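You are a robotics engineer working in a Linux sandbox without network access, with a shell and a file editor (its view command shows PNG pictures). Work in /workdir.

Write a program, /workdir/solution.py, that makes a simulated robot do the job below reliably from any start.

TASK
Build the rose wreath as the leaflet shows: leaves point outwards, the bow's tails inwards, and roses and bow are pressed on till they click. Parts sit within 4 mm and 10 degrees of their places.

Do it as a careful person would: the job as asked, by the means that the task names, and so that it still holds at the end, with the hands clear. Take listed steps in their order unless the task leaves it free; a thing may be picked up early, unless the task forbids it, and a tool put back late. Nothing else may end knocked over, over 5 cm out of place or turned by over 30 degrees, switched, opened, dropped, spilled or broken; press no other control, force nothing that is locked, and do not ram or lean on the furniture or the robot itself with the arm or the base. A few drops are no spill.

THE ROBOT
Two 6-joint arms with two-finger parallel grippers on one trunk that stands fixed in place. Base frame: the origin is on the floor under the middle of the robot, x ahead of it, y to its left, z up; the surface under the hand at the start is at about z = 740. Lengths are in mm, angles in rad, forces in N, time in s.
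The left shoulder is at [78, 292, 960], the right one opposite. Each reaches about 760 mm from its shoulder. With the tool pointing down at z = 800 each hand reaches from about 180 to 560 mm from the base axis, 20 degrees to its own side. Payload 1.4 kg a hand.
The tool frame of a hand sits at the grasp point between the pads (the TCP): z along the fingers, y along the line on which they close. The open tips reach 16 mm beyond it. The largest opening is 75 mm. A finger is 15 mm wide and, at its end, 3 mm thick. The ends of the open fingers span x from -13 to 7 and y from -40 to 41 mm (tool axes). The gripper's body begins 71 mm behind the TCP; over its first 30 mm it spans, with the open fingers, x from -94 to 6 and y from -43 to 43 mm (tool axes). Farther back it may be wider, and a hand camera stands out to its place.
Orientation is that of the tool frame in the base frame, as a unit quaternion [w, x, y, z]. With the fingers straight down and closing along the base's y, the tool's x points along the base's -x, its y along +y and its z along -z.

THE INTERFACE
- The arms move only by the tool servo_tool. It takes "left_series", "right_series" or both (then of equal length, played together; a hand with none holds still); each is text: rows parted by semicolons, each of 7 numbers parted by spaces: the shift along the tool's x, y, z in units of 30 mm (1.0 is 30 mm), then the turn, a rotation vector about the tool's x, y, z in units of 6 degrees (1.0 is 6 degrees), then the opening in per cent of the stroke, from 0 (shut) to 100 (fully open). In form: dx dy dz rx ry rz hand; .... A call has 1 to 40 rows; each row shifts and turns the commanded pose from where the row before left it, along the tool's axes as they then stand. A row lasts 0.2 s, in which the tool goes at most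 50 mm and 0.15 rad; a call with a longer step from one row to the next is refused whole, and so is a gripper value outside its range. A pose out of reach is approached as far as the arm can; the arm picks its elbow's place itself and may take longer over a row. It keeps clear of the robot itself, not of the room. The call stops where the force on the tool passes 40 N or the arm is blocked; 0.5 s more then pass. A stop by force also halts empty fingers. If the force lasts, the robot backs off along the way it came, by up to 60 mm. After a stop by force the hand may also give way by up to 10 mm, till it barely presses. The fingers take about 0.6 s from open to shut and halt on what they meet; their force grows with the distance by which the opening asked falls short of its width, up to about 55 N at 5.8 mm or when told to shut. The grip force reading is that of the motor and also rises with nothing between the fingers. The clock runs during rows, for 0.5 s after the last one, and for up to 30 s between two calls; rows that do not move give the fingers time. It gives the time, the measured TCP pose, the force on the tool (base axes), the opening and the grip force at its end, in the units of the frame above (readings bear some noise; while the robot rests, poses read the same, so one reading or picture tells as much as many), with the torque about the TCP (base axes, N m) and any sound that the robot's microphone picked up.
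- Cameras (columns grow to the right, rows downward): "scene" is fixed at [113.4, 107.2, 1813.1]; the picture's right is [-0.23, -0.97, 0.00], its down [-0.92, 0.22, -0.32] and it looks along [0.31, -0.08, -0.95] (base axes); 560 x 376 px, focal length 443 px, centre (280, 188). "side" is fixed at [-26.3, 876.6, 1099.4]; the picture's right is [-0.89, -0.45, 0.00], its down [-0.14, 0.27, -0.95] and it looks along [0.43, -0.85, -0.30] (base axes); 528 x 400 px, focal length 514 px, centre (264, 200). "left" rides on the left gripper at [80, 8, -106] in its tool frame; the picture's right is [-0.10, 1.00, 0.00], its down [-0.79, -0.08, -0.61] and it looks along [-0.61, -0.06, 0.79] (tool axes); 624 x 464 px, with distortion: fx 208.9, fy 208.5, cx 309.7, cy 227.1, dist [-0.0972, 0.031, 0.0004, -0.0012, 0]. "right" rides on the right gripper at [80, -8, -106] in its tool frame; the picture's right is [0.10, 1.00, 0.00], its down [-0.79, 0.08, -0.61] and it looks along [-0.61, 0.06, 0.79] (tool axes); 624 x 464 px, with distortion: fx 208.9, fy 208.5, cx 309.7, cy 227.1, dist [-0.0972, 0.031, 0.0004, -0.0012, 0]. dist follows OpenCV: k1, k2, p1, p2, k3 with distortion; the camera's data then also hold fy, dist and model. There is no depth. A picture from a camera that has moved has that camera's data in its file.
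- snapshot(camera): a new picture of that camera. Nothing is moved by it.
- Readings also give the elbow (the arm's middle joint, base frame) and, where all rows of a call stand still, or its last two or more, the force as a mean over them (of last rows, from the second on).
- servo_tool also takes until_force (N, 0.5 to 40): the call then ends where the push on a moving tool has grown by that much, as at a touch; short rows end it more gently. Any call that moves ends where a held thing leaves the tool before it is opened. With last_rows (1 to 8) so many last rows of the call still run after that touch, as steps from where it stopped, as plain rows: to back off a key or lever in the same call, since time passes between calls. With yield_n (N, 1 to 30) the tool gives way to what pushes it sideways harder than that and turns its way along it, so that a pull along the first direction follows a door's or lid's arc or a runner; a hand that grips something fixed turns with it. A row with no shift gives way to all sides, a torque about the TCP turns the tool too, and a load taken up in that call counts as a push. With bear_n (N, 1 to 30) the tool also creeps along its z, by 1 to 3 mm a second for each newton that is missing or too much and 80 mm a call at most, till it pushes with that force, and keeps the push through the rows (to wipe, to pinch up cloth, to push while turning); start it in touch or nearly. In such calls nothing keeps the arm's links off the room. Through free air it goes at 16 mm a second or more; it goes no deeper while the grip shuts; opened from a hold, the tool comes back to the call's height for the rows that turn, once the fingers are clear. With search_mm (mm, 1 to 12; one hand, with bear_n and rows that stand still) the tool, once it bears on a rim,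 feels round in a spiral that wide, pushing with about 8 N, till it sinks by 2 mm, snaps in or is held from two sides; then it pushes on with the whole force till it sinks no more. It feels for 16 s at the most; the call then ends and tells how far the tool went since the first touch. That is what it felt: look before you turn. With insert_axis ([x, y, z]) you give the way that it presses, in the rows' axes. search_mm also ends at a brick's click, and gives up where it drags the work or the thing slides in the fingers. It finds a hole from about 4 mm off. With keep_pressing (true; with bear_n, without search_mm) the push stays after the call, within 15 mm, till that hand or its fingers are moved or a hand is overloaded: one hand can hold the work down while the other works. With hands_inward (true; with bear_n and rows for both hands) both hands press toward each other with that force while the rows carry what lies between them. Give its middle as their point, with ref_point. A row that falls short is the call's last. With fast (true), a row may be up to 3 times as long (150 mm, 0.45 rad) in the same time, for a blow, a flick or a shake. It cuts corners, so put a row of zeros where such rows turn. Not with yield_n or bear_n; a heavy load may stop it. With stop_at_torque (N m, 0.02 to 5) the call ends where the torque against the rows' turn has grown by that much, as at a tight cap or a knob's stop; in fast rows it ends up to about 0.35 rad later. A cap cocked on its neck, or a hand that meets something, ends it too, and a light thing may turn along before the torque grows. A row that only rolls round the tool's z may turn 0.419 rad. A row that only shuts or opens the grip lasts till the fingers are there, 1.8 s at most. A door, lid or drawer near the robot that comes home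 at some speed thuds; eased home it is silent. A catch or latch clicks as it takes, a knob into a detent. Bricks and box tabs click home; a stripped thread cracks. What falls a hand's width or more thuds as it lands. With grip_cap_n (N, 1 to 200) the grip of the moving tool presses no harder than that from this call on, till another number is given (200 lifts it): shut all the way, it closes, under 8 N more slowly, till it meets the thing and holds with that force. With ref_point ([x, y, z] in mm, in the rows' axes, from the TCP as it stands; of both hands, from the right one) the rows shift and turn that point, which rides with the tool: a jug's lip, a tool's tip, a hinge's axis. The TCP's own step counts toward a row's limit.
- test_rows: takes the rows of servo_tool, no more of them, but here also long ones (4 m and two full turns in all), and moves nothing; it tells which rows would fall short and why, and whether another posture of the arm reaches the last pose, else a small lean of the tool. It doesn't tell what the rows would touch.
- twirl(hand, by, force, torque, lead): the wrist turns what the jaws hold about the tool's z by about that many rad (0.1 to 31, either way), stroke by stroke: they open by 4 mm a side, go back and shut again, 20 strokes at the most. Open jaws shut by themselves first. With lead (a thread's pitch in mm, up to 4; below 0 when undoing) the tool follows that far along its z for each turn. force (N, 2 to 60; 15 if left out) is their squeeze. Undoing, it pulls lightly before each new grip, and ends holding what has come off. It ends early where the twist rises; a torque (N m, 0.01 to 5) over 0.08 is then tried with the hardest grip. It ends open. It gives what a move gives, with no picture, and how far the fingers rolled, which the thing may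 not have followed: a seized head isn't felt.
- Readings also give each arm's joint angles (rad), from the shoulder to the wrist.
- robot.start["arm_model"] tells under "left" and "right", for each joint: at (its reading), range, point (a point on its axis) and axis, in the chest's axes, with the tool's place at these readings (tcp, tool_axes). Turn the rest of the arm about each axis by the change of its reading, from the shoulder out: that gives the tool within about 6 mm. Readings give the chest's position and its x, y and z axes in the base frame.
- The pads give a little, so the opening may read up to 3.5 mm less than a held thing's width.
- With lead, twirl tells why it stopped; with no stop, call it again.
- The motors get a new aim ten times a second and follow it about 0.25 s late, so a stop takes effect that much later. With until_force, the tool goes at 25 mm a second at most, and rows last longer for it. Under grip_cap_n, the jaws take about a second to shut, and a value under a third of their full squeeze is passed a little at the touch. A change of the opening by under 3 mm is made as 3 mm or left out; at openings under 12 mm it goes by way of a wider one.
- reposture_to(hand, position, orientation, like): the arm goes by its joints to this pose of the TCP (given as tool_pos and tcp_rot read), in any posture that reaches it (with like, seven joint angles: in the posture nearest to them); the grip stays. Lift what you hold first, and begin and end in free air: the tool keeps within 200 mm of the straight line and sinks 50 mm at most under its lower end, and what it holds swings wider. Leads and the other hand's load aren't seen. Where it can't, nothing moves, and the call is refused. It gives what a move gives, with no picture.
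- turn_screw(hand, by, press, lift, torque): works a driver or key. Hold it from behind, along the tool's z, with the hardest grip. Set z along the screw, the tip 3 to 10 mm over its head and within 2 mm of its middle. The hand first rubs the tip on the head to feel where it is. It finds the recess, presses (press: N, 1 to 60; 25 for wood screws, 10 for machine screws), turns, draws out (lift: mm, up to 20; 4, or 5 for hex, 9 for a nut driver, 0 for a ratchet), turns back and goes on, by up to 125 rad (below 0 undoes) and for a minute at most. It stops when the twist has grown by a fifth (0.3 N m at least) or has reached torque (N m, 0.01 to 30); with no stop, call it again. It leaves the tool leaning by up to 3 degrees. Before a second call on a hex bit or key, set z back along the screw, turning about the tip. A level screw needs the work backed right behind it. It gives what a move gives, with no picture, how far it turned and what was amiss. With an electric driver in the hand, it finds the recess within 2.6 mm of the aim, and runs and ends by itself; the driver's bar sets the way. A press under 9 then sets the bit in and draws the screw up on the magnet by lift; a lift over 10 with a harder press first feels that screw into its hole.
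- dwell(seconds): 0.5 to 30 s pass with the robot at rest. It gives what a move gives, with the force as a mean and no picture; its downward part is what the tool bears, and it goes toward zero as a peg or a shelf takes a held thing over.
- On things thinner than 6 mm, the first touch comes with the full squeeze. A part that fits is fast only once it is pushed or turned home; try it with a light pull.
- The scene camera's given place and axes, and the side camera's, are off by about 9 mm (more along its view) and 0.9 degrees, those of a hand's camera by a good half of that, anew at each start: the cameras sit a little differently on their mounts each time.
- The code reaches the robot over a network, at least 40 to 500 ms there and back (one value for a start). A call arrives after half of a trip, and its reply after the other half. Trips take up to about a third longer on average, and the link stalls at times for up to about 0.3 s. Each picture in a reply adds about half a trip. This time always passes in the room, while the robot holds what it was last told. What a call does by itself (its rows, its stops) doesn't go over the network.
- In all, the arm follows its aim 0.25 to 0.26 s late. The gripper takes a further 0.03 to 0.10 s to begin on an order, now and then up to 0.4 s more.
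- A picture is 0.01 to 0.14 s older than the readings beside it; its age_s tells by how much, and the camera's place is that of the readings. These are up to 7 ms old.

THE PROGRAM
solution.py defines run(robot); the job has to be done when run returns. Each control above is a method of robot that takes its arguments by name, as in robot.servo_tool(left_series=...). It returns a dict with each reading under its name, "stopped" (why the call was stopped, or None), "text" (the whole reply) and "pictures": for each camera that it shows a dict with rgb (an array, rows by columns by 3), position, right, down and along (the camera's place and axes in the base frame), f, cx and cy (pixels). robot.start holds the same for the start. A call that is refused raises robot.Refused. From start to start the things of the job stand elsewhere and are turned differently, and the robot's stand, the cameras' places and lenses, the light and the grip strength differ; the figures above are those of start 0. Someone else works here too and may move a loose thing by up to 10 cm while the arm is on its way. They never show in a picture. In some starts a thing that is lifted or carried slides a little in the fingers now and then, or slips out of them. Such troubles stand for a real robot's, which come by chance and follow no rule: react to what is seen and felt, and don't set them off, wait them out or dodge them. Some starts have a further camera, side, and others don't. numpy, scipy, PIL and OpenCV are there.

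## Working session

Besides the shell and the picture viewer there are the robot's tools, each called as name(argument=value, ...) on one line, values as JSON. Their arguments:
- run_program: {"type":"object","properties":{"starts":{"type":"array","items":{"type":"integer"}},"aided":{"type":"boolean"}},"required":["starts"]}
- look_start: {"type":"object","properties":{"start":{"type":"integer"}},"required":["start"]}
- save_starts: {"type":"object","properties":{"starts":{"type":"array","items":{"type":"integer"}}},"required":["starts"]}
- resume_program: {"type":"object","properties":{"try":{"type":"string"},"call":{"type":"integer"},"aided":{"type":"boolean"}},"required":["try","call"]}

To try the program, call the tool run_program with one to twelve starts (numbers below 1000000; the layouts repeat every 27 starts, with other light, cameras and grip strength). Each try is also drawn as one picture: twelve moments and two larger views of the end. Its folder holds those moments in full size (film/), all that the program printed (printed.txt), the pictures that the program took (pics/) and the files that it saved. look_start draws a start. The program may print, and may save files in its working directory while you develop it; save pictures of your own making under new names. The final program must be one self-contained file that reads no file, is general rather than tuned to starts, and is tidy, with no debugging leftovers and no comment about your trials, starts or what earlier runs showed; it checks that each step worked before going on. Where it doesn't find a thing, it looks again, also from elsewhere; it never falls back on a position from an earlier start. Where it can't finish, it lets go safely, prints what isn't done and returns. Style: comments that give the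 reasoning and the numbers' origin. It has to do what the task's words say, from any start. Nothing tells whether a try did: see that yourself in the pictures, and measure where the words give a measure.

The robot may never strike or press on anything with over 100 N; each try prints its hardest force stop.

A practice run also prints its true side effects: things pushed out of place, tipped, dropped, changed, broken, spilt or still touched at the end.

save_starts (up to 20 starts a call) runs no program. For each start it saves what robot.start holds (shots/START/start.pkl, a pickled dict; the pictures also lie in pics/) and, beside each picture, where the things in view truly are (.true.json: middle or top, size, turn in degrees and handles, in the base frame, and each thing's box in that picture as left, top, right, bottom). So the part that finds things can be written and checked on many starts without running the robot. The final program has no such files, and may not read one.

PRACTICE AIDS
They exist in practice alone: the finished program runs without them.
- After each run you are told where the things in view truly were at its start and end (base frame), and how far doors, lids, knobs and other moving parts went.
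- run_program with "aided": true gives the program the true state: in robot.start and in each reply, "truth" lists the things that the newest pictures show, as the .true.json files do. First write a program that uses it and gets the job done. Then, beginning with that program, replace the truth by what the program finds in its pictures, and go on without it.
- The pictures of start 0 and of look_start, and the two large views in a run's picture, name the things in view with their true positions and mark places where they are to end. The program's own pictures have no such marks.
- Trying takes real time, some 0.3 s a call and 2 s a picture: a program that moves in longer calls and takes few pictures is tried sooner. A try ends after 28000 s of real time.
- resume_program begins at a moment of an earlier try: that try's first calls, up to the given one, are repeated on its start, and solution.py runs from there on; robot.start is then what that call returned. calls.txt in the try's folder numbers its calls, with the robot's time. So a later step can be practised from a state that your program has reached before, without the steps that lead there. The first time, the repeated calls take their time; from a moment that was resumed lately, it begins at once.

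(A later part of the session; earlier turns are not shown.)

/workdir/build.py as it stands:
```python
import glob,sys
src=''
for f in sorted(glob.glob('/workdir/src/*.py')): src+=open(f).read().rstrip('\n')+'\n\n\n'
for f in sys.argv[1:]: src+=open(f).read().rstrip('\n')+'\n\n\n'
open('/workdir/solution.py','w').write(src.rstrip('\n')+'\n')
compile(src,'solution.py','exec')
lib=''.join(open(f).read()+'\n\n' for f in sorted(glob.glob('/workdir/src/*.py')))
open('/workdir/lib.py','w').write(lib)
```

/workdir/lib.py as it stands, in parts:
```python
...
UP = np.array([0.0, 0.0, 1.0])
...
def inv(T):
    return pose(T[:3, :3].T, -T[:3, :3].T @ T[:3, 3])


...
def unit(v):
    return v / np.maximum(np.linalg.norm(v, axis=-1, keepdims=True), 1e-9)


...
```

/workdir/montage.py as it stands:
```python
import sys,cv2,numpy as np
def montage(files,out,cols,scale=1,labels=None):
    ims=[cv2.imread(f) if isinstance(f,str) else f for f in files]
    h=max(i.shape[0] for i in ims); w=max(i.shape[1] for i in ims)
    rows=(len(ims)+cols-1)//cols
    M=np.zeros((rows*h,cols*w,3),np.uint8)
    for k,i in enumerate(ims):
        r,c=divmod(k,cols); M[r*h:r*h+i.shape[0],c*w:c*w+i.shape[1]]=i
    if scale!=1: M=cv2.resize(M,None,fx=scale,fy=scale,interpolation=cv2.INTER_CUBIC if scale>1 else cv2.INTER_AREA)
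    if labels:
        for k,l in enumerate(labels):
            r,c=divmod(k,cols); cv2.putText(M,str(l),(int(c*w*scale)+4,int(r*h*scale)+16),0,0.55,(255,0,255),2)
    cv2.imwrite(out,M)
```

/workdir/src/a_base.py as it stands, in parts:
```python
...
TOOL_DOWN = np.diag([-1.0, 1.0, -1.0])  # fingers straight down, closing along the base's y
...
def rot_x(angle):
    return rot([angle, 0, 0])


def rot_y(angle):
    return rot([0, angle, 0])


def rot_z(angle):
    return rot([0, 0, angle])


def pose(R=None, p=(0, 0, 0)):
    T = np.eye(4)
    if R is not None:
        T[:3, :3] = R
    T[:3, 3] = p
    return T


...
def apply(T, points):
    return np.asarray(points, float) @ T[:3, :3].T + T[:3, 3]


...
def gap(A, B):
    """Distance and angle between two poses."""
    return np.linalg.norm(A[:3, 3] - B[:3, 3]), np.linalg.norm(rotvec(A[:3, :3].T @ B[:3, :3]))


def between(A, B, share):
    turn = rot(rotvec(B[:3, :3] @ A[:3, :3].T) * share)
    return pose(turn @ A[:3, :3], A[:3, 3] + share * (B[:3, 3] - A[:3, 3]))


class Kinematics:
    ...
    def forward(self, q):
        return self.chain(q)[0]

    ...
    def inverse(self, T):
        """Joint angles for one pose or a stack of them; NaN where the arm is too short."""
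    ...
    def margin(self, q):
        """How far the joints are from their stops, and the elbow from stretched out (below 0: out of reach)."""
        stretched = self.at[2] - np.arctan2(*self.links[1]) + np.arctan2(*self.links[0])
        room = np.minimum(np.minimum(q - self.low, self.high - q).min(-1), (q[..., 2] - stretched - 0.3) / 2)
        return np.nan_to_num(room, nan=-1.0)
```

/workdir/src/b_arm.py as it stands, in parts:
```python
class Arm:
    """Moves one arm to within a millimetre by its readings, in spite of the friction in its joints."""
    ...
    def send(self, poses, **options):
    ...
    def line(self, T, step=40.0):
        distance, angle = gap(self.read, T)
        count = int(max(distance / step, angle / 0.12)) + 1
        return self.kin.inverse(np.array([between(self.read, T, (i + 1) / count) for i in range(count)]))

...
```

run_program(starts=[0,1], aided=true)

```text
start 0: the program ran to its end; ended at 48 s after 30 calls; force stops 0; side effects: none; picture: runs/005_start0/film.png
truly, at the start (base frame, mm): looped wreath arc middle [584.0, 93.0, 751.0], turned -84.0 degrees; plain wreath arc middle [593.0, 306.0, 757.0], turned -77.0 degrees; plain wreath arc middle [460.0, 399.0, 765.0], turned -90.0 degrees; plain wreath arc middle [370.0, 463.0, 765.0], turned -108.0 degrees; leaf sprig middle [457.0, 239.0, 742.0], turned 67.0 degrees; leaf sprig middle [477.0, -160.0, 759.0], turned 0.0 degrees; leaf sprig middle [280.0, -104.0, 749.0], turned 7.0 degrees; leaf sprig middle [616.0, -58.0, 742.0], turned 74.0 degrees; leaf sprig middle [603.0, -300.0, 742.0], turned -58.0 degrees; wreath rose middle [343.0, 71.0, 756.0], turned -41.0 degrees; wreath rose middle [365.0, -329.0, 756.0], turned 51.0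 degrees; wreath rose middle [402.0, -160.0, 770.0], turned -90.0 degrees; wreath rose middle [354.0, -253.0, 770.0], turned -13.0 degrees; wreath rose middle [266.0, -32.0, 756.0], turned 49.0 degrees; wreath rose middle [267.0, -286.0, 756.0], turned 55.0 degrees; satin bow middle [298.0, 231.0, 754.0], turned -148.0 degrees
truly, at the end (base frame, mm): looped wreath arc middle [584.0, 93.0, 751.0], turned -84.0 degrees; plain wreath arc middle [593.0, 306.0, 757.0], turned -77.0 degrees; plain wreath arc middle [460.0, 399.0, 765.0], turned -90.0 degrees; plain wreath arc middle [370.0, 463.0, 765.0], turned -108.0 degrees; leaf sprig middle [457.0, 239.0, 742.0], turned 67.0 degrees; leaf sprig middle [477.0, -160.0, 759.0], turned 0.0 degrees; leaf sprig middle [280.0, -104.0, 749.0], turned 7.0 degrees; leaf sprig middle [616.0, -58.0, 742.0], turned 74.0 degrees; leaf sprig middle [603.0, -300.0, 742.0], turned -58.0 degrees; wreath rose middle [343.0, 71.0, 756.0], turned -41.0 degrees; wreath rose middle [365.0, -329.0, 756.0], turned 51.0 degrees; wreath rose middle [402.0, -160.0, 770.0], turned -90.0 degrees; wreath rose middle [354.0, -253.0, 770.0], turned -13.0 degrees; wreath rose middle [266.0, -32.0, 756.0], turned 49.0 degrees; wreath rose middle [267.0, -286.0, 756.0], turned 55.0 degrees; satin bow middle [298.0, 231.0, 754.0], turned -148.0 degrees
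 -3.6 -5.7 11.1 -0.9  3.8] err [ 2.7 -2.4  7.1] qe [  3.2  -5.9 -23.7  23.3   0.9   0.6]
dq [  7.3  26.9   7.5 -28.1  -0.9   9.9] err [ -6.5   5.  -17.3] qe [-4.1 49.1  9.8 -9.7 -0.2 -2.8]
[ 4.6 27.7 18.8 11.   7.3  9.9] [ -1.1  -2.4  49.2 -65.2  -3.6  17.9]
dq [ 218.7   36.8 -434.8  348.8    0.2 -153.5] err [-4.1  0.3  6.1] qe [  8.6 -30.3  21.3  -3.3   6.8   8.2]
dq [ -8.6  30.3 -21.3   3.3  -6.8  -8.2] err [ 1.4  1.2 -0.3] qe [-2.8  0.7 -0.3 -1.3  2.7 -7.1]
dq [ -4.6 -11.1  25.9 -13.9  -2.7  -0.4] err [-3.   1.7 -0.6] qe [  2.8 -14.   24.3 -11.1   2.7   0.5]
dq [-9.3  0.2 -7.5  8.1 -2.7 -7. ] err [ 1.4 -1.6  2.2] qe [ 1.6 -1.3 -8.4  1.7  2.   3.2]
dq [-1.7 10.5  7.1 -9.5 -2.  -3.3] err [-0.2  0.7 -1.1] qe [ 0.1  6.7 -5.2  6.5  2.5 -2.2]
[ 4.5 22.6 16.  10.2  7.9 12. ] [  6.5 -37.4  76.9 -69.8  -1.6  18. ]
dq [ -450.2  -164.7   354.4  -197.8    -2.5 -1166.2] err [ 2.5  3.2 -0.9] qe [-17.9   5.   -5.9  -2.  -15.9  -9.7]
dq [17.9 -5.   5.9  2.  15.9  9.7] err [-1.3 -0.5  0.3] qe [ 2.3 -2.6  3.   1.5  0.6  3.3]
dq [ 2.8  3.9 -4.1 -1.7 -0.6  1.8] err [ 3.2 -0.1  0.9] qe [-1.3  2.4 -8.  -3.2  1.3 -0.3]
dq [ 1.  -0.4  9.4 -0.1 -1.3  0. ] err [-1.6  0.1 -2.9] qe [-0.2  4.6  6.3 -4.  -1.9  0.7]
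dq [ -5.2  -2.8 -11.6   7.5   1.9  -6.2] err [-0.8  0.8  1.4] qe [-0.4 -8.1  5.9 -1.   3.2  0.6]
[ 4.5 21.2 15.4  9.3  6.5 11.3] [ -9.4 -40.4  78.4 -73.8 -17.2  11.2]
dq [ 392.   489.3 -647.2  161.1   -3.2  585. ] err [-0.7 -5.6  1.5] qe [ 11.1   4.5 -15.2   4.8   1.    6.2]
dq [-11.1  -4.5  15.2  -4.8  -1.   -6.2] err [ 0.9 -0.8  0.7] qe [ 1.1  3.3 -9.   4.   2.3 -0.2]
dq [ -1.6 -16.7  34.  -15.6  -2.3  -0.3] err [-4.8  4.7 -7.9] qe [-1.3 16.7  7.5  8.6  2.7  0.1]
dq [  5.5 -24.7   6.7 -14.9  -2.7   4.1] err [-0.2  0.6 -5.2] qe [ 0.2 13.5 -2.  -2.9  2.6 -0.2]
dq [ 2.5 -3.5 -7.3  2.3 -2.6  2.9] err [2.3 0.3 5.3] qe [ -2.3  -6.3 -11.1   9.9   3.3  -0.9]
[ 4.7 23.4 14.8  9.   6.6  9.7] [  1.3 -33.2  53.5 -57.9 -17.   15.6]
dq [-196.1 -603.3  744.3 -133.4   -3.3  -62.1] err [-0.5  1.5 -0.1] qe [-0.9  2.3 -1.1  5.1  5.7  1.2]
dq [ 0.9 -2.3  1.1 -5.1 -5.7 -1.2] err [ 0.   0.  -1.4] qe [  2.2  -3.3   9.6 -12.1   4.3   1.6]
dq [  0.6 -11.3  -0.6  17.8  -4.3   1.2] err [ 3.4 -1.2  1.5] qe [  1.7  -5.3  -2.2 -10.3   4.8  -0.8]
dq [ 3.5  3.9 -2.3 16.2 -4.8  6. ] err [-0.9  2.  -2.3] qe [-2.4 11.7 -2.7  7.2  3.3 -4.8]
dq [ -3.1 -11.9   5.8 -10.1  -3.3  -0.7] err [-0.3  1.3 -1. ] qe [-3.1 -0.7  5.2 -4.4  4.  11.6]
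[ 4.5 20.4 13.2  7.5  6.6 10. ] [  1.4 -31.2  61.7 -65.8 -11.8  16.5]

start 1: the program ran to its end; ended at 48 s after 30 calls; force stops 0; side effects: none; picture: runs/005_start1/film.png
truly, at the start (base frame, mm): looped wreath arc middle [612.0, 96.0, 751.0], turned 34.0 degrees; plain wreath arc middle [596.0, 347.0, 764.0], turned -78.0 degrees; plain wreath arc middle [488.0, 389.0, 765.0], turned -86.0 degrees; plain wreath arc middle [420.0, 384.0, 765.0], turned -86.0 degrees; leaf sprig middle [438.0, 44.0, 742.0], turned 73.0 degrees; leaf sprig middle [527.0, -210.0, 759.0], turned 0.0 degrees; leaf sprig middle [436.0, -366.0, 742.0], turned 153.0 degrees; leaf sprig middle [317.0, -127.0, 742.0], turned -65.0 degrees; leaf sprig middle [671.0, -52.0, 742.0], turned -145.0 degrees; wreath rose middle [367.0, -300.0, 770.0], turned -150.0 degrees; wreath rose middle [363.0, -38.0, 756.0], turned -156.0 degrees; wreath rose middle [453.0, -273.0, 770.0], turned 119.0 degrees; wreath rose middle [559.0, -45.0, 756.0], turned -35.0 degrees; wreath rose middle [404.0, 127.0, 756.0], turned -53.0 degrees; wreath rose middle [585.0, -111.0, 770.0], turned -91.0 degrees; satin bow middle [304.0, 393.0, 756.0], turned 152.0 degrees
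truly, at the end (base frame, mm): looped wreath arc middle [612.0, 96.0, 751.0], turned 34.0 degrees; plain wreath arc middle [596.0, 347.0, 764.0], turned -78.0 degrees; plain wreath arc middle [488.0, 389.0, 765.0], turned -86.0 degrees; plain wreath arc middle [420.0, 384.0, 765.0], turned -86.0 degrees; leaf sprig middle [438.0, 44.0, 742.0], turned 73.0 degrees; leaf sprig middle [527.0, -210.0, 759.0], turned 0.0 degrees; leaf sprig middle [436.0, -366.0, 742.0], turned 153.0 degrees; leaf sprig middle [317.0, -127.0, 742.0], turned -65.0 degrees; leaf sprig middle [671.0, -52.0, 742.0], turned -145.0 degrees; wreath rose middle [367.0, -300.0, 770.0], turned -150.0 degrees; wreath rose middle [363.0, -38.0, 756.0], turned -156.0 degrees; wreath rose middle [453.0, -273.0, 770.0], turned 119.0 degrees; wreath rose middle [559.0, -45.0, 756.0], turned -35.0 degrees; wreath rose middle [404.0, 127.0, 756.0], turned -53.0 degrees; wreath rose middle [585.0, -111.0, 770.0], turned -91.0 degrees; satin bow middle [304.0, 393.0, 756.0], turned 152.0 degrees
-5.1  11.6  -1.2   4.7] err [ 9.6 -4.2 16.2] qe [ -1.9 -27.1 -35.9  22.8  -0.1   1.5]
dq [ 12.4  48.2  19.7 -27.7   0.1   9.1] err [-6.2  4.4 -8.2] qe [ -3.2  11.5  23.8 -11.1  -1.   -3.8]
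[ 6.2 17.8 12.3 10.7  8.6 10.6] [ -3.4 -25.7  46.7 -13.9  -6.1   6. ]
dq [ 217.9   74.2 -448.3  350.     1.  -152.3] err [ 2.8 -2.9 -0.5] qe [ -2.8 -19.4  28.  -42.8  -3.8  21.3]
dq [  2.8  19.4 -28.   42.8   3.8 -21.3] err [-4.5  4.8  0.1] qe [ 0.9  8.3 -7.6 33.5  4.3 -9.6]
dq [ -8.3 -18.6  33.1 -48.6  -4.3   2.2] err [ 2.4 -1.2 -5.1] qe [ -1.3  10.    3.6 -18.1   0.1  -1.6]
dq [ -5.2 -23.9  13.1  15.2  -0.1  -4.8] err [-1.6  1.3  2.2] qe [-0.4 -5.7  0.8  9.4 -0.1  3.6]
dq [  0.3  14.9  -2.2 -17.2   0.1  -3.7] err [ 1.6 -1.   0.5] qe [ -0.9  -4.4   3.  -10.2  -0.6  -1.2]
[ 5.9 21.4 18.4  9.8  7.6 15.9] [ -6.7 -38.4  63.6 -29.   -2.8  11.2]
dq [ -449.6  -153.2   345.4  -180.6     0.6 -1167.5] err [-2.3  7.8  0.6] qe [-16.2  -4.4   6.7   7.1   9.6  -3.5]
dq [16.2  4.4 -6.7 -7.1 -9.6  3.5] err [ 1.6 -3.2 -0. ] qe [ 6.5  5.4 -8.4 -0.8 -1.2 11.9]
dq [-1.4 -4.1  7.3  0.6  1.2 -6.8] err [ 0.   0.9 -0.7] qe [-1.7 -2.   5.9 -6.5  1.3 -3.5]
dq [ 1.4  4.  -4.5  3.1 -1.3  3.2] err [-0.  -1.  -0.1] qe [ 1.9  1.1 -1.2  0.8 -1.9  0.1]
dq [-7.4  0.7 -4.1  2.8  1.9 -5.6] err [ 0.2 -0.2 -0.3] qe [ 0.8  0.3  0.7 -1.   0.  -5.5]
[ 4.7 18.2 14.5  9.6  4.5 10.6] [-16.9 -38.4  68.2 -22.    2.6   9.8]
dq [ 391.2  480.4 -640.6  160.2    0.   591.4] err [-3.1 -4.4 -0.4] qe [ 10.5 -10.3  19.1 -17.7  -4.5   1.1]
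dq [-10.5  10.3 -19.1  17.7   4.5  -1.1] err [0.4 1.8 0.5] qe [-6.2 -1.6  1.   1.9 -4.3  5.9]
dq [  5.7 -11.9  24.  -13.4   4.3  -6.4] err [ 0.6 -1.1 -1.8] qe [-1.2  6.3 -4.8 -2.5 -5.9  2. ]
dq [  5.3 -14.2  19.   -3.8   5.9   2.1] err [-1.7 -0.5 -4.2] qe [ 2.  10.5 -0.8 -0.2 -3.7 -1.1]
dq [ 0.7 -0.6 -8.5 -0.5  3.7  3.8] err [-0.3 -0.3  0.3] qe [-0.4  1.8 -4.5  4.3 -2.3  5.4]
[ 4.8 19.8 14.6  9.   5.4  9.5] [-11.7 -35.   80.6 -39.8  -0.2  16.3]
dq [-198.2 -611.1  736.4 -126.9    2.3  -68.7] err [ 1.8 -1.4  6.6] qe [  1.4  -3.9 -23.2  23.2   0.2   3.4]
dq [ -1.4   3.9  23.2 -23.2  -0.2  -3.4] err [-1.2  0.2 -1.9] qe [ 1.   7.4  0.   2.6 -0.4 -1.4]
dq [  1.7 -22.    8.9   3.1   0.4   4.1] err [ 1.3 -1.4  1.8] qe [ 2.5 -5.1 -2.7 -2.1  0.5  1.9]
dq [ 2.7  3.7 -1.7  8.  -0.5  3.3] err [ 2.4 -0.6  0.5] qe [-2.2  0.6 -4.5 -4.2 -1.6 -2.8]
dq [-3.3 -0.7  7.6  1.2  1.6 -2.8] err [-1.2  0.8  0. ] qe [-1.7 -1.2  2.1  3.1 -0.2  4.9]
[ 4.5 16.5 18.7  7.7  5.4  9.9] [-10.5 -36.8  58.6 -17.7   0.9  18.9]
```

```bash
cd /workdir; head -20 runs/005_start0/printed.txt; ls -la --time-style=full-iso runs/005_start*/printed.txt runs/005_start*/solution.py
```

```text
(np.float64(0.006213949182748456), np.float64(1.3267152458305104e-16)) [-0.2  0.4 -1.8  0.9  0.3  0.8]
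dq [  158.7  1100.7 -1314.2   218.5     6.5  -267.6] err [ 7.7 -5.8 -3. ] qe [  -0.7 -105.6  210.4 -170.    -2.7   12.6]
dq [   0.7  105.6 -210.4  170.     2.7  -12.6] err [ -0.3   0.6 -14. ] qe [  -0.2  -88.4  229.1 -148.9    1.    -1.2]
dq [  -3.2  115.6 -279.5  172.1   -1.    -2.3] err [-8.5  8.  -3.1] qe [  -4.3 -166.1  339.6 -166.5    1.7    2.6]
dq [ 1.8  nan  nan  nan -1.7 -5.1] err [-11.8   4.3  -3.7] qe [ 5.   nan  nan  nan -2.1  4. ]
dq [  -6.9  160.6 -324.1  157.9    2.1   -5.9] err [-7.2  7.5 -0.5] qe [  -4.9 -163.9  321.9 -161.7    1.4   -0. ]
[ 5.5 25.  17.  12.   8.1 11. ] [  -3.8 -104.5  248.2 -211.    -2.3   11.3]
dq [-100.9 -515.6 1152.8 -633.4   -1.4  309.1] err [ 19.5 -12.3  16.1] qe [   4.5   81.7 -194.6  145.2   -2.6    7.8]
dq [  -4.5  -81.7  194.6 -145.2    2.6   -7.8] err [ 0.6 -2.  -0.8] qe [ 4.7  4.8 -4.3 -2.3  0.9  4. ]
dq [-0.2 -3.3  4.2  0.9 -0.9  0.5] err [ 0.4  0.  -0. ] qe [ 0.2 -0.2 -0.  -1.6  0.9 -2.5]
dq [ 1.2 -3.6 -5.7 11.1 -0.9  3.8] err [ 2.7 -2.4  7.1] qe [  3.2  -5.9 -23.7  23.3   0.9   0.6]
dq [  7.3  26.9   7.5 -28.1  -0.9   9.9] err [ -6.5   5.  -17.3] qe [-4.1 49.1  9.8 -9.7 -0.2 -2.8]
[ 4.6 27.7 18.8 11.   7.3  9.9] [ -1.1  -2.4  49.2 -65.2  -3.6  17.9]
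dq [ 218.7   36.8 -434.8  348.8    0.2 -153.5] err [-4.1  0.3  6.1] qe [  8.6 -30.3  21.3  -3.3   6.8   8.2]
dq [ -8.6  30.3 -21.3   3.3  -6.8  -8.2] err [ 1.4  1.2 -0.3] qe [-2.8  0.7 -0.3 -1.3  2.7 -7.1]
dq [ -4.6 -11.1  25.9 -13.9  -2.7  -0.4] err [-3.   1.7 -0.6] qe [  2.8 -14.   24.3 -11.1   2.7   0.5]
dq [-9.3  0.2 -7.5  8.1 -2.7 -7. ] err [ 1.4 -1.6  2.2] qe [ 1.6 -1.3 -8.4  1.7  2.   3.2]
dq [-1.7 10.5  7.1 -9.5 -2.  -3.3] err [-0.2  0.7 -1.1] qe [ 0.1  6.7 -5.2  6.5  2.5 -2.2]
[ 4.5 22.6 16.  10.2  7.9 12. ] [  6.5 -37.4  76.9 -69.8  -1.6  18. ]
dq [ -450.2  -164.7   354.4  -197.8    -2.5 -1166.2] err [ 2.5  3.2 -0.9] qe [-17.9   5.   -5.9  -2.  -15.9  -9.7]
-rw-r--r-- 1 agent agent  3562 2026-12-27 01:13:50.028667011 +0000 runs/005_start0/printed.txt
-rw-r--r-- 1 agent agent 10154 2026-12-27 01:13:33.381368783 +0000 runs/005_start0/solution.py
-rw-r--r-- 1 agent agent  3556 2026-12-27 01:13:49.036667056 +0000 runs/005_start1/printed.txt
-rw-r--r-- 1 agent agent 10154 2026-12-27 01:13:32.997323307 +0000 runs/005_start1/solution.py
```

```bash
cd /workdir; cat > exps/e3.py <<'E'
import pickle
def run(robot):
    rng=np.random.default_rng(1); log=[]
    for side,y in (('left',200),('right',-200)):
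        a=Arm(robot,side)
        T=pose(TOOL_DOWN,[380,y,860]); c=a.command
        a.send([between(c,T,(i+1)/10) for i in range(10)]+[T]*5)
        q0=a.kin.inverse(T)
        for i in range(60):
            qa=a.kin.inverse(a.command)
            qc=q0+rng.uniform(-1,1,6)*(a.BAND+0.012)
            n=1 if i<30 else 5
            a.send([a.kin.forward(qa+(qc-qa)*(k+1)/n) for k in range(n)]+[a.kin.forward(qc)]*1)
            q1=a.q
            a.send([a.command]*3)
            log.append((side,n,qc,q1,a.q,np.array(a.reply[side+'_joint angles'])[a.kin.JOINTS]))
    pickle.dump(log,open('e3.pkl','wb'))
E
python3 build.py exps/e3.py
```

```text
(no output)
```

run_program(starts=[1], aided=true)

```text
start 1: the program ran to its end; ended at 332 s after 242 calls; force stops 0; side effects: none; picture: runs/006_start1/film.png
truly, at the start (base frame, mm): looped wreath arc middle [612.0, 96.0, 751.0], turned 34.0 degrees; plain wreath arc middle [596.0, 347.0, 764.0], turned -78.0 degrees; plain wreath arc middle [488.0, 389.0, 765.0], turned -86.0 degrees; plain wreath arc middle [420.0, 384.0, 765.0], turned -86.0 degrees; leaf sprig middle [438.0, 44.0, 742.0], turned 73.0 degrees; leaf sprig middle [527.0, -210.0, 759.0], turned 0.0 degrees; leaf sprig middle [436.0, -366.0, 742.0], turned 153.0 degrees; leaf sprig middle [317.0, -127.0, 742.0], turned -65.0 degrees; leaf sprig middle [671.0, -52.0, 742.0], turned -145.0 degrees; wreath rose middle [367.0, -300.0, 770.0], turned -150.0 degrees; wreath rose middle [363.0, -38.0, 756.0], turned -156.0 degrees; wreath rose middle [453.0, -273.0, 770.0], turned 119.0 degrees; wreath rose middle [559.0, -45.0, 756.0], turned -35.0 degrees; wreath rose middle [404.0, 127.0, 756.0], turned -53.0 degrees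; wreath rose middle [585.0, -111.0, 770.0], turned -91.0 degrees; satin bow middle [304.0, 393.0, 756.0], turned 152.0 degrees
truly, at the end (base frame, mm): looped wreath arc middle [612.0, 96.0, 751.0], turned 34.0 degrees; plain wreath arc middle [596.0, 347.0, 764.0], turned -78.0 degrees; plain wreath arc middle [488.0, 389.0, 765.0], turned -86.0 degrees; plain wreath arc middle [420.0, 384.0, 765.0], turned -86.0 degrees; leaf sprig middle [438.0, 44.0, 742.0], turned 73.0 degrees; leaf sprig middle [527.0, -210.0, 759.0], turned 0.0 degrees; leaf sprig middle [436.0, -366.0, 742.0], turned 153.0 degrees; leaf sprig middle [317.0, -127.0, 742.0], turned -65.0 degrees; leaf sprig middle [671.0, -52.0, 742.0], turned -145.0 degrees; wreath rose middle [367.0, -300.0, 770.0], turned -150.0 degrees; wreath rose middle [363.0, -38.0, 756.0], turned -156.0 degrees; wreath rose middle [453.0, -273.0, 770.0], turned 119.0 degrees; wreath rose middle [559.0, -45.0, 756.0], turned -35.0 degrees; wreath rose middle [404.0, 127.0, 756.0], turned -53.0 degrees; wreath rose middle [585.0, -111.0, 770.0], turned -91.0 degrees; satin bow middle [304.0, 393.0, 756.0], turned 152.0 degrees
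```

```bash
cd /workdir; cat > plot.py <<'E'
import cv2,numpy as np
COL=[(200,0,0),(0,0,220),(0,150,0),(0,140,220),(160,0,160),(120,120,0),(0,0,0)]
def panel(series,title='',W=400,H=300,line=False,eq=False):
    "series: list of (x,y)"
    im=np.full((H,W,3),255,np.uint8)
    X=np.concatenate([np.ravel(s[0]) for s in series]);Y=np.concatenate([np.ravel(s[1]) for s in series])
    x0,x1,y0,y1=np.nanmin(X),np.nanmax(X)+1e-9,np.nanmin(Y),np.nanmax(Y)+1e-9
    sx,sy=(W-50)/(x1-x0),(H-45)/(y1-y0)
    if eq: sx=sy=min(sx,sy)
    f=lambda x,y:(int(40+(x-x0)*sx),int(H-22-(y-y0)*sy))
    def ticks(a,b):
        st=10**np.floor(np.log10((b-a)/4)); st*=[m for m in(1,2,5,10) if (b-a)/(st*m)<=8][0]
        return np.arange(np.ceil(a/st),b/st)*st
    for t in ticks(x0,x1): cv2.line(im,f(t,y0),f(t,y1),(225,)*3); cv2.putText(im,'%g'%round(t,6),(f(t,0)[0]-8,H-6),0,.35,(0,0,0))
    for t in ticks(y0,y1): cv2.line(im,f(x0,t),f(x1,t),(225,)*3); cv2.putText(im,'%g'%round(t,6),(2,f(0,t)[1]+3),0,.35,(0,0,0))
    for k,(x,y) in enumerate(series):
        P=[f(a,b) for a,b in zip(x,y) if np.isfinite(a+b)]
        for p in P: cv2.circle(im,p,2,COL[k%7],-1)
        if line:
            for p,q in zip(P,P[1:]): cv2.line(im,p,q,COL[k%7],1)
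    cv2.putText(im,title,(45,14),0,.45,(0,0,0))
    return im
E
python3 - <<'E'
import pickle
from plot import *; from montage import *
L=pickle.load(open('runs/006_start1/e3.pkl','rb'))
P=[]
for side in('left','right'):
    l=[x for x in L if x[0]==side]
    n=np.array([x[1] for x in l])[1:];qc=np.array([x[2] for x in l])*1000;q1=np.array([x[3] for x in l])*1000;q=np.array([x[4] for x in l])*1000
    for j in range(6):
        lead=qc[1:,j]-q[:-1,j]; mv=q[1:,j]-q[:-1,j]; mv1=q1[1:,j]-q[:-1,j]
        P.append(panel([(lead[n==1],mv[n==1]),(lead[n==5],mv[n==5]),(lead,mv-mv1)],f'{side} j{j+1} move vs lead',420,300))
montage(P,'tmp/a.png',4)
E
```

```text
(no output)
```

View /workdir/tmp/a.png

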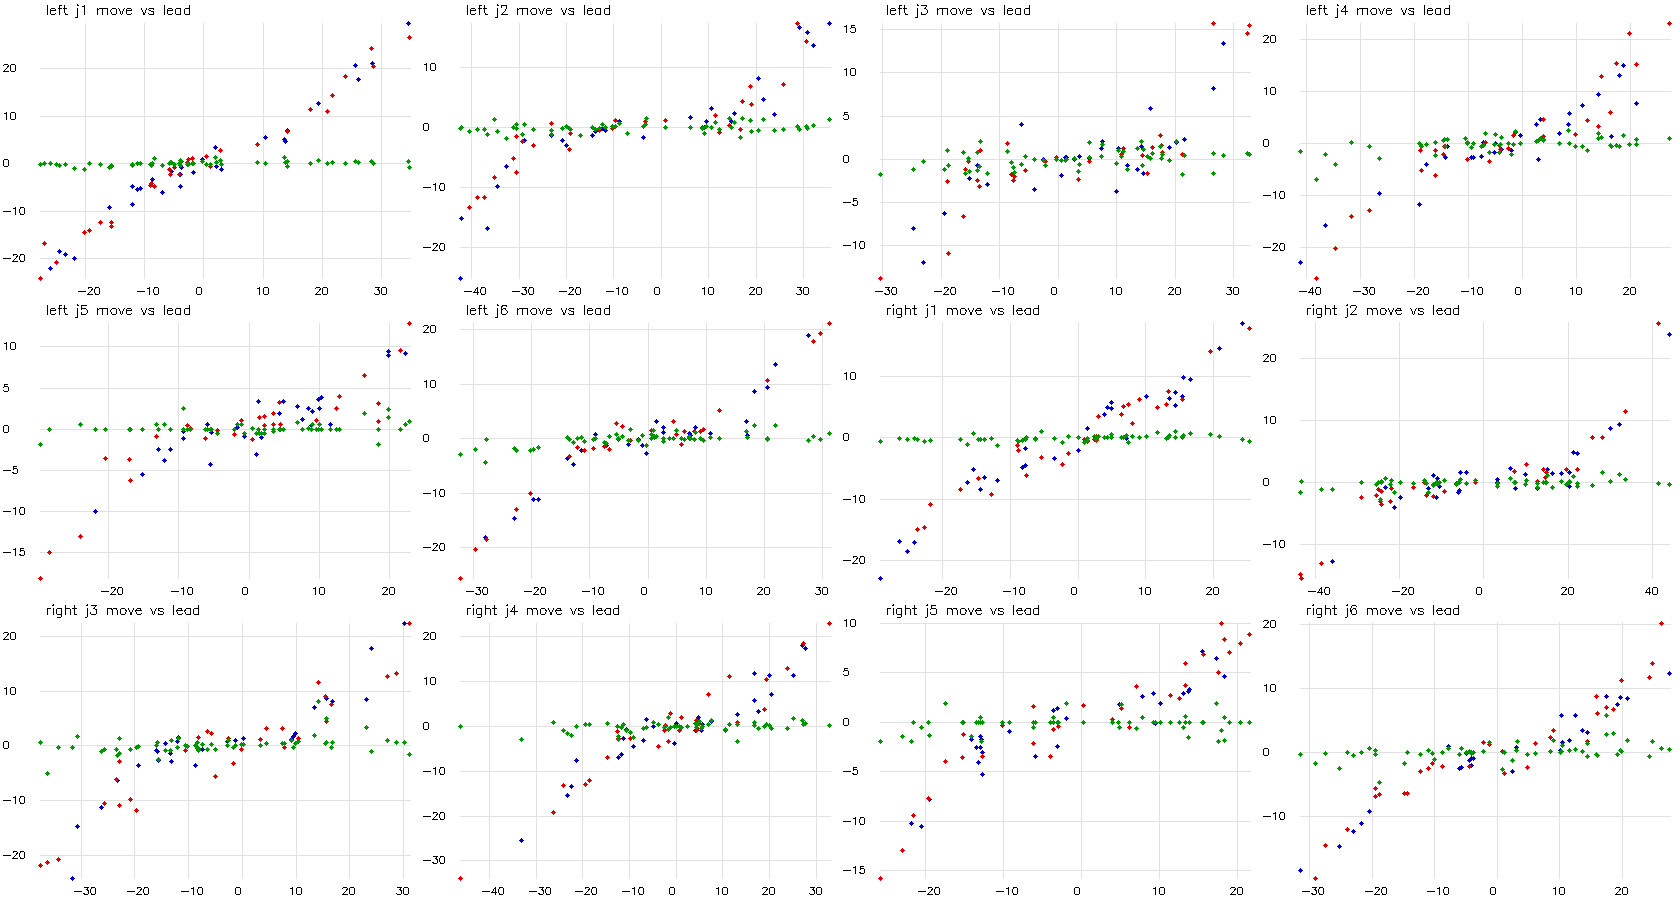

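```bash
cd /workdir
cat > exps/e4.py <<'E'
import pickle
def run(robot):
    rng=np.random.default_rng(1); log=[]
    arms={s:Arm(robot,s) for s in('left','right')}
    def goto(a,T):
        qa=a.kin.inverse(a.command); qb=a.kin.inverse(T)
        n=int(np.abs(qb-qa).max()/0.07)+2
        P=[a.kin.forward(qa+(qb-qa)*(k+1)/n) for k in range(n)]
        lift=max(0,min(835,a.command[2,3],T[2,3])-min(p[2,3] for p in P))
        if lift>3: 
            c=a.command; n=int(max(gap(c,T)[0]/35,gap(c,T)[1]/0.1))+1
            P=[between(c,T,(k+1)/n) for k in range(n)]
            if a.kin.margin(a.kin.inverse(np.array(P))).min()<0.02: return False
        a.send(P+[T]*4); return True
    def park(a):
        s=1 if a.side=='left' else -1
        goto(a,pose(rot_z(s*0.9)@TOOL_DOWN,[200,s*520,930]))
    things=robot.start['truth']
    print(type(things), str(things)[:200])
    if isinstance(things,dict): things=things['things']
    park(arms['left']);park(arms['right'])
    r=robot.snapshot(camera='scene'); log.append(dict(cam='scene',pic=r['pictures']['scene'],truth=r['truth']))
    things=r['truth']
    if isinstance(things,dict): things=things['things']
    for side,a in arms.items():
        n=0
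        while n<45:
            t=things[rng.integers(len(things))]; c=np.array(t['centre'])
            az=np.arctan2(c[1]-a.kin.foot[1],c[0]-a.kin.foot[0])
            R=rot_z(az)@rot_y(-rng.uniform(-0.1,0.6))@rot_x(rng.uniform(-.4,.4))@rot_z(rng.uniform(-1.8,1.8))@TOOL_DOWN
            h=rng.uniform(45,75) if n%3 else rng.uniform(80,200)
            T=pose(R,c-R@np.array([rng.uniform(10,50),rng.uniform(-20,20),h]))
            pts=apply(T,[[0,40,16],[0,-40,16],[-94,45,-71],[-94,-45,-71],[100,20,-90],[100,-20,-90]])
            if a.kin.margin(a.kin.inverse(T))<0.06 or pts[:,2].min()<805 or pts[:,0].max()>660 or pts[:,1].min()<-470 or abs(T[1,3])>480: continue
            if not goto(a,T): continue
            r=robot.snapshot(camera=side); n+=1
            log.append(dict(cam=side,pic=r['pictures'][side],truth=r['truth'],read=a.read,q=a.q,cmd=a.command,aim=t,stopped=a.reply['stopped']))
        park(a)
    pickle.dump((robot.start['arm_model'],robot.start['chest position'],log),open('data.pkl','wb'))
E
python3 build.py exps/e4.py
```

```text
(no output)
```

run_program(starts=[0,4,21], aided=true)

```text
start 0: the program ran to its end; ended at 494 s after 186 calls; force stops 0; side effects: none; picture: runs/007_start0/film.png
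truly, at the start (base frame, mm): looped wreath arc middle [584.0, 93.0, 751.0], turned -84.0 degrees; plain wreath arc middle [593.0, 306.0, 757.0], turned -77.0 degrees; plain wreath arc middle [460.0, 399.0, 765.0], turned -90.0 degrees; plain wreath arc middle [370.0, 463.0, 765.0], turned -108.0 degrees; leaf sprig middle [457.0, 239.0, 742.0], turned 67.0 degrees; leaf sprig middle [477.0, -160.0, 759.0], turned 0.0 degrees; leaf sprig middle [280.0, -104.0, 749.0], turned 7.0 degrees; leaf sprig middle [616.0, -58.0, 742.0], turned 74.0 degrees; leaf sprig middle [603.0, -300.0, 742.0], turned -58.0 degrees; wreath rose middle [343.0, 71.0, 756.0], turned -41.0 degrees; wreath rose middle [365.0, -329.0, 756.0], turned 51.0 degrees; wreath rose middle [402.0, -160.0, 770.0], turned -90.0 degrees; wreath rose middle [354.0, -253.0, 770.0], turned -13.0 degrees; wreath rose middle [266.0, -32.0, 756.0], turned 49.0 degrees; wreath rose middle [267.0, -286.0, 756.0], turned 55.0 degrees; satin bow middle [298.0, 231.0, 754.0], turned -148.0 degrees
truly, at the end (base frame, mm): looped wreath arc middle [584.0, 93.0, 751.0], turned -84.0 degrees; plain wreath arc middle [593.0, 306.0, 757.0], turned -77.0 degrees; plain wreath arc middle [460.0, 399.0, 765.0], turned -90.0 degrees; plain wreath arc middle [370.0, 463.0, 765.0], turned -108.0 degrees; leaf sprig middle [457.0, 239.0, 742.0], turned 67.0 degrees; leaf sprig middle [477.0, -160.0, 759.0], turned 0.0 degrees; leaf sprig middle [280.0, -104.0, 749.0], turned 7.0 degrees; leaf sprig middle [616.0, -58.0, 742.0], turned 74.0 degrees; leaf sprig middle [603.0, -300.0, 742.0], turned -58.0 degrees; wreath rose middle [343.0, 71.0, 756.0], turned -41.0 degrees; wreath rose middle [365.0, -329.0, 756.0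], turned 51.0 degrees; wreath rose middle [402.0, -160.0, 770.0], turned -90.0 degrees; wreath rose middle [354.0, -253.0, 770.0], turned -13.0 degrees; wreath rose middle [266.0, -32.0, 756.0], turned 49.0 degrees; wreath rose middle [267.0, -286.0, 756.0], turned 55.0 degrees; satin bow middle [298.0, 231.0, 754.0], turned -148.0 degrees
<class 'list'> [{'name': 'looped wreath arc', 'centre': [584.0, 93.0, 751.0], 'size': [139.0, 88.0, 22.0], 'yaw': -84.0, 'tilt': 0, 'foot_top_z': [740.0, 762.0]}, {'name': 'plain wreath arc', 'centre': [593.0, 306.0

start 4: the program ran to its end; ended at 546 s after 186 calls; force stops 0; side effects: none; picture: runs/007_start4/film.png
truly, at the start (base frame, mm): looped wreath arc middle [667.0, 16.0, 751.0], turned -39.0 degrees; plain wreath arc middle [656.0, 368.0, 763.0], turned -77.0 degrees; plain wreath arc middle [559.0, 295.0, 765.0], turned -82.0 degrees; plain wreath arc middle [492.0, 286.0, 765.0], turned -82.0 degrees; leaf sprig middle [488.0, 47.0, 742.0], turned -40.0 degrees; leaf sprig middle [577.0, -310.0, 759.0], turned 0.0 degrees; leaf sprig middle [738.0, -128.0, 742.0], turned -42.0 degrees; leaf sprig middle [520.0, -491.0, 742.0], turned 99.0 degrees; leaf sprig middle [601.0, -123.0, 742.0], turned 117.0 degrees; wreath rose middle [723.0, -438.0, 756.0], turned -149.0 degrees; wreath rose middle [379.0, -382.0, 756.0], turned 110.0 degrees; wreath rose middle [502.0, -310.0, 770.0], turned -90.0 degrees; wreath rose middle [497.0, -221.0, 770.0], turned -116.0 degrees; wreath rose middle [486.0, -111.0, 756.0], turned -132.0 degrees; wreath rose middle [359.0, -187.0, 756.0], turned 6.0 degrees; satin bow middle [529.0, 152.0, 759.0], turned -61.0 degrees
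truly, at the end (base frame, mm): looped wreath arc middle [667.0, 16.0, 751.0], turned -39.0 degrees; plain wreath arc middle [656.0, 368.0, 763.0], turned -77.0 degrees; plain wreath arc middle [559.0, 295.0, 765.0], turned -82.0 degrees; plain wreath arc middle [477.0, 242.0, 765.0], turned -80.0 degrees; leaf sprig middle [488.0, 47.0, 742.0], turned -40.0 degrees; leaf sprig middle [577.0, -310.0, 759.0], turned 0.0 degrees; leaf sprig middle [738.0, -128.0, 742.0], turned -42.0 degrees; leaf sprig middle [520.0, -491.0, 742.0], turned 99.0 degrees; leaf sprig middle [601.0, -123.0, 742.0], turned 117.0 degrees; wreath rose middle [723.0, -438.0, 756.0], turned -149.0 degrees; wreath rose middle [379.0, -382.0, 756.0], turned 110.0 degrees; wreath rose middle [502.0, -310.0, 770.0], turned -90.0 degrees; wreath rose middle [497.0, -221.0, 770.0], turned -116.0 degrees; wreath rose middle [486.0, -111.0, 756.0], turned -132.0 degrees; wreath rose middle [359.0, -187.0, 756.0], turned 6.0 degrees; satin bow middle [529.0, 152.0, 759.0], turned -61.0 degrees
<class 'list'> [{'name': 'looped wreath arc', 'centre': [667.0, 16.0, 751.0], 'size': [139.0, 88.0, 22.0], 'yaw': -39.0, 'tilt': 0, 'foot_top_z': [740.0, 762.0]}, {'name': 'plain wreath arc', 'centre': [656.0, 368.0

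start 21: the program ran to its end; ended at 501 s after 185 calls; force stops 0; side effects: none; picture: runs/007_start21/film.png
truly, at the start (base frame, mm): looped wreath arc middle [588.0, 218.0, 751.0], turned 136.0 degrees; plain wreath arc middle [633.0, 443.0, 760.0], turned 46.0 degrees; plain wreath arc middle [495.0, 484.0, 765.0], turned -81.0 degrees; plain wreath arc middle [428.0, 473.0, 765.0], turned -81.0 degrees; leaf sprig middle [386.0, 68.0, 742.0], turned -34.0 degrees; leaf sprig middle [527.0, -110.0, 759.0], turned 0.0 degrees; leaf sprig middle [549.0, -246.0, 750.0], turned 29.0 degrees; leaf sprig middle [570.0, 79.0, 742.0], turned -131.0 degrees; leaf sprig middle [499.0, -307.0, 742.0], turned 136.0 degrees; wreath rose middle [621.0, -290.0, 756.0], turned 99.0 degrees; wreath rose middle [358.0, -293.0, 756.0], turned -26.0 degrees; wreath rose middle [452.0, -110.0, 770.0], turned -90.0 degrees; wreath rose middle [462.0, 88.0, 756.0], turned -89.0 degrees; wreath rose middle [655.0, 71.0, 756.0], turned -115.0 degrees; wreath rose middle [302.0, -138.0, 756.0], turned 125.0 degrees; satin bow middle [398.0, 323.0, 754.0], turned 56.0 degrees
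truly, at the end (base frame, mm): looped wreath arc middle [588.0, 218.0, 751.0], turned 136.0 degrees; plain wreath arc middle [633.0, 443.0, 760.0], turned 46.0 degrees; plain wreath arc middle [495.0, 484.0, 765.0], turned -81.0 degrees; plain wreath arc middle [428.0, 473.0, 765.0], turned -81.0 degrees; leaf sprig middle [386.0, 68.0, 742.0], turned -34.0 degrees; leaf sprig middle [527.0, -110.0, 759.0], turned 0.0 degrees; leaf sprig middle [549.0, -246.0, 750.0], turned 29.0 degrees; leaf sprig middle [570.0, 79.0, 742.0], turned -131.0 degrees; leaf sprig middle [499.0, -307.0, 742.0], turned 136.0 degrees; wreath rose middle [621.0, -290.0, 756.0], turned 99.0 degrees; wreath rose middle [358.0, -293.0, 756.0], turned -26.0 degrees; wreath rose middle [452.0, -110.0, 770.0], turned -90.0 degrees; wreath rose middle [462.0, 88.0, 756.0], turned -89.0 degrees; wreath rose middle [655.0, 71.0, 756.0], turned -115.0 degrees; wreath rose middle [302.0, -138.0, 756.0], turned 125.0 degrees; satin bow middle [398.0, 323.0, 754.0], turned 56.0 degrees
<class 'list'> [{'name': 'looped wreath arc', 'centre': [588.0, 218.0, 751.0], 'size': [139.0, 88.0, 22.0], 'yaw': 136.0, 'tilt': 0, 'foot_top_z': [740.0, 762.0]}, {'name': 'plain wreath arc', 'centre': [633.0, 443.
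```

```bash
cd /workdir; cat > dev.py <<'E'
from lib import *
import pickle,glob,json
from montage import montage
from plot import panel
np.set_printoptions(precision=2,suppress=True,linewidth=200)
def load(run):
    return pickle.load(open(f'/workdir/runs/{run}/data.pkl','rb'))
def bgr(rgb): return np.ascontiguousarray(rgb[...,::-1])
def KD(p): return np.array([[p['f'],0,p['cx']],[0,p.get('fy',p['f']),p['cy']],[0,0,1]]),np.array(p.get('dist',[0]*5),float)
def camT(p):
    return pose(Rotation.from_matrix(np.array([p['right'],p['down'],p['along']]).T).as_matrix(),p['position'])
def proj(p,X,T=None):
    T=camT(p) if T is None else T
    return cv2.projectPoints(apply(inv(T),np.reshape(X,(-1,3))),np.zeros(3),np.zeros(3),*KD(p))[0].reshape(-1,2)
def zoom(p,X,size,W=400,T=None,ret=False):
    "virtual upright view centred on X, size mm across"
    T=camT(p) if T is None else T
    d=np.array(X)-T[:3,3]; D=np.linalg.norm(d); z=d/D
    up=UP if abs(z[2])<0.97 else T[:3,1]
    x=unit(np.cross(z,up)); y=np.cross(z,x)
    R=np.array([x,y,z])@T[:3,:3]; F=W*D/size
    K2=np.array([[F,0,W/2],[0,F,W/2],[0,0,1]])
    m1,m2=cv2.initUndistortRectifyMap(*KD(p),R,K2,(W,W),cv2.CV_32FC1)
    im=cv2.remap(bgr(p['rgb']),m1,m2,cv2.INTER_CUBIC)
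    if ret: return im,lambda P:(lambda c:c[:,:2]/c[:,2:]*F+W/2)((np.reshape(P,(-1,3))-T[:3,3])@np.array([x,y,z]).T)
    return im
def box_dir(p,box,T=None):
    T=camT(p) if T is None else T
    u=cv2.undistortPoints(np.array([[[(box[0]+box[2])/2,(box[1]+box[3])/2]]],float),*KD(p)).ravel()
    return T[:3,:3]@unit(np.r_[u,1])
def gamma(im,g=0.6): return (255*(im/255.)**g).astype(np.uint8)
E
python3 - <<'E'
from dev import *
m,ch,L=load('007_start21'); print(L[1]['truth'][0])
items=[]
for run in('007_start0','007_start4','007_start21'):
    m,ch,L=load(run)
    for i,l in enumerate(L[1:],1):
        for t in l['truth']:
            p=l['pic']; d=np.linalg.norm(np.array(t['centre'])-p['position']); u=proj(p,t['centre'])[0]
            if 40<u[0]<584 and 30<u[1]<200: items.append((d,t['name'],t['tilt'],run,i,p,t['centre']))
items.sort(key=lambda x:x[0])
for name,out in(('leaf','a'),('rose','b'),('bow','c')):
    S=[x for x in items if name in x[1]][:24]
    if name=='rose': S=[x for x in items if name in x[1] and x[2]>90][:10]+S[:14]
    montage([gamma(zoom(x[5],x[6],95,280),0.6 if name=='leaf' else 0.8) for x in S],f'tmp/{out}.png',6,labels=['%s:%d T%d d%d'%(x[3][9:],x[4],x[2],x[0]) for x in S])
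E
```

```text
{'name': 'looped wreath arc', 'centre': [588.0, 218.0, 751.0], 'size': [139.0, 88.0, 22.0], 'yaw': 136.0, 'tilt': 0, 'foot_top_z': [740.0, 762.0]}
```

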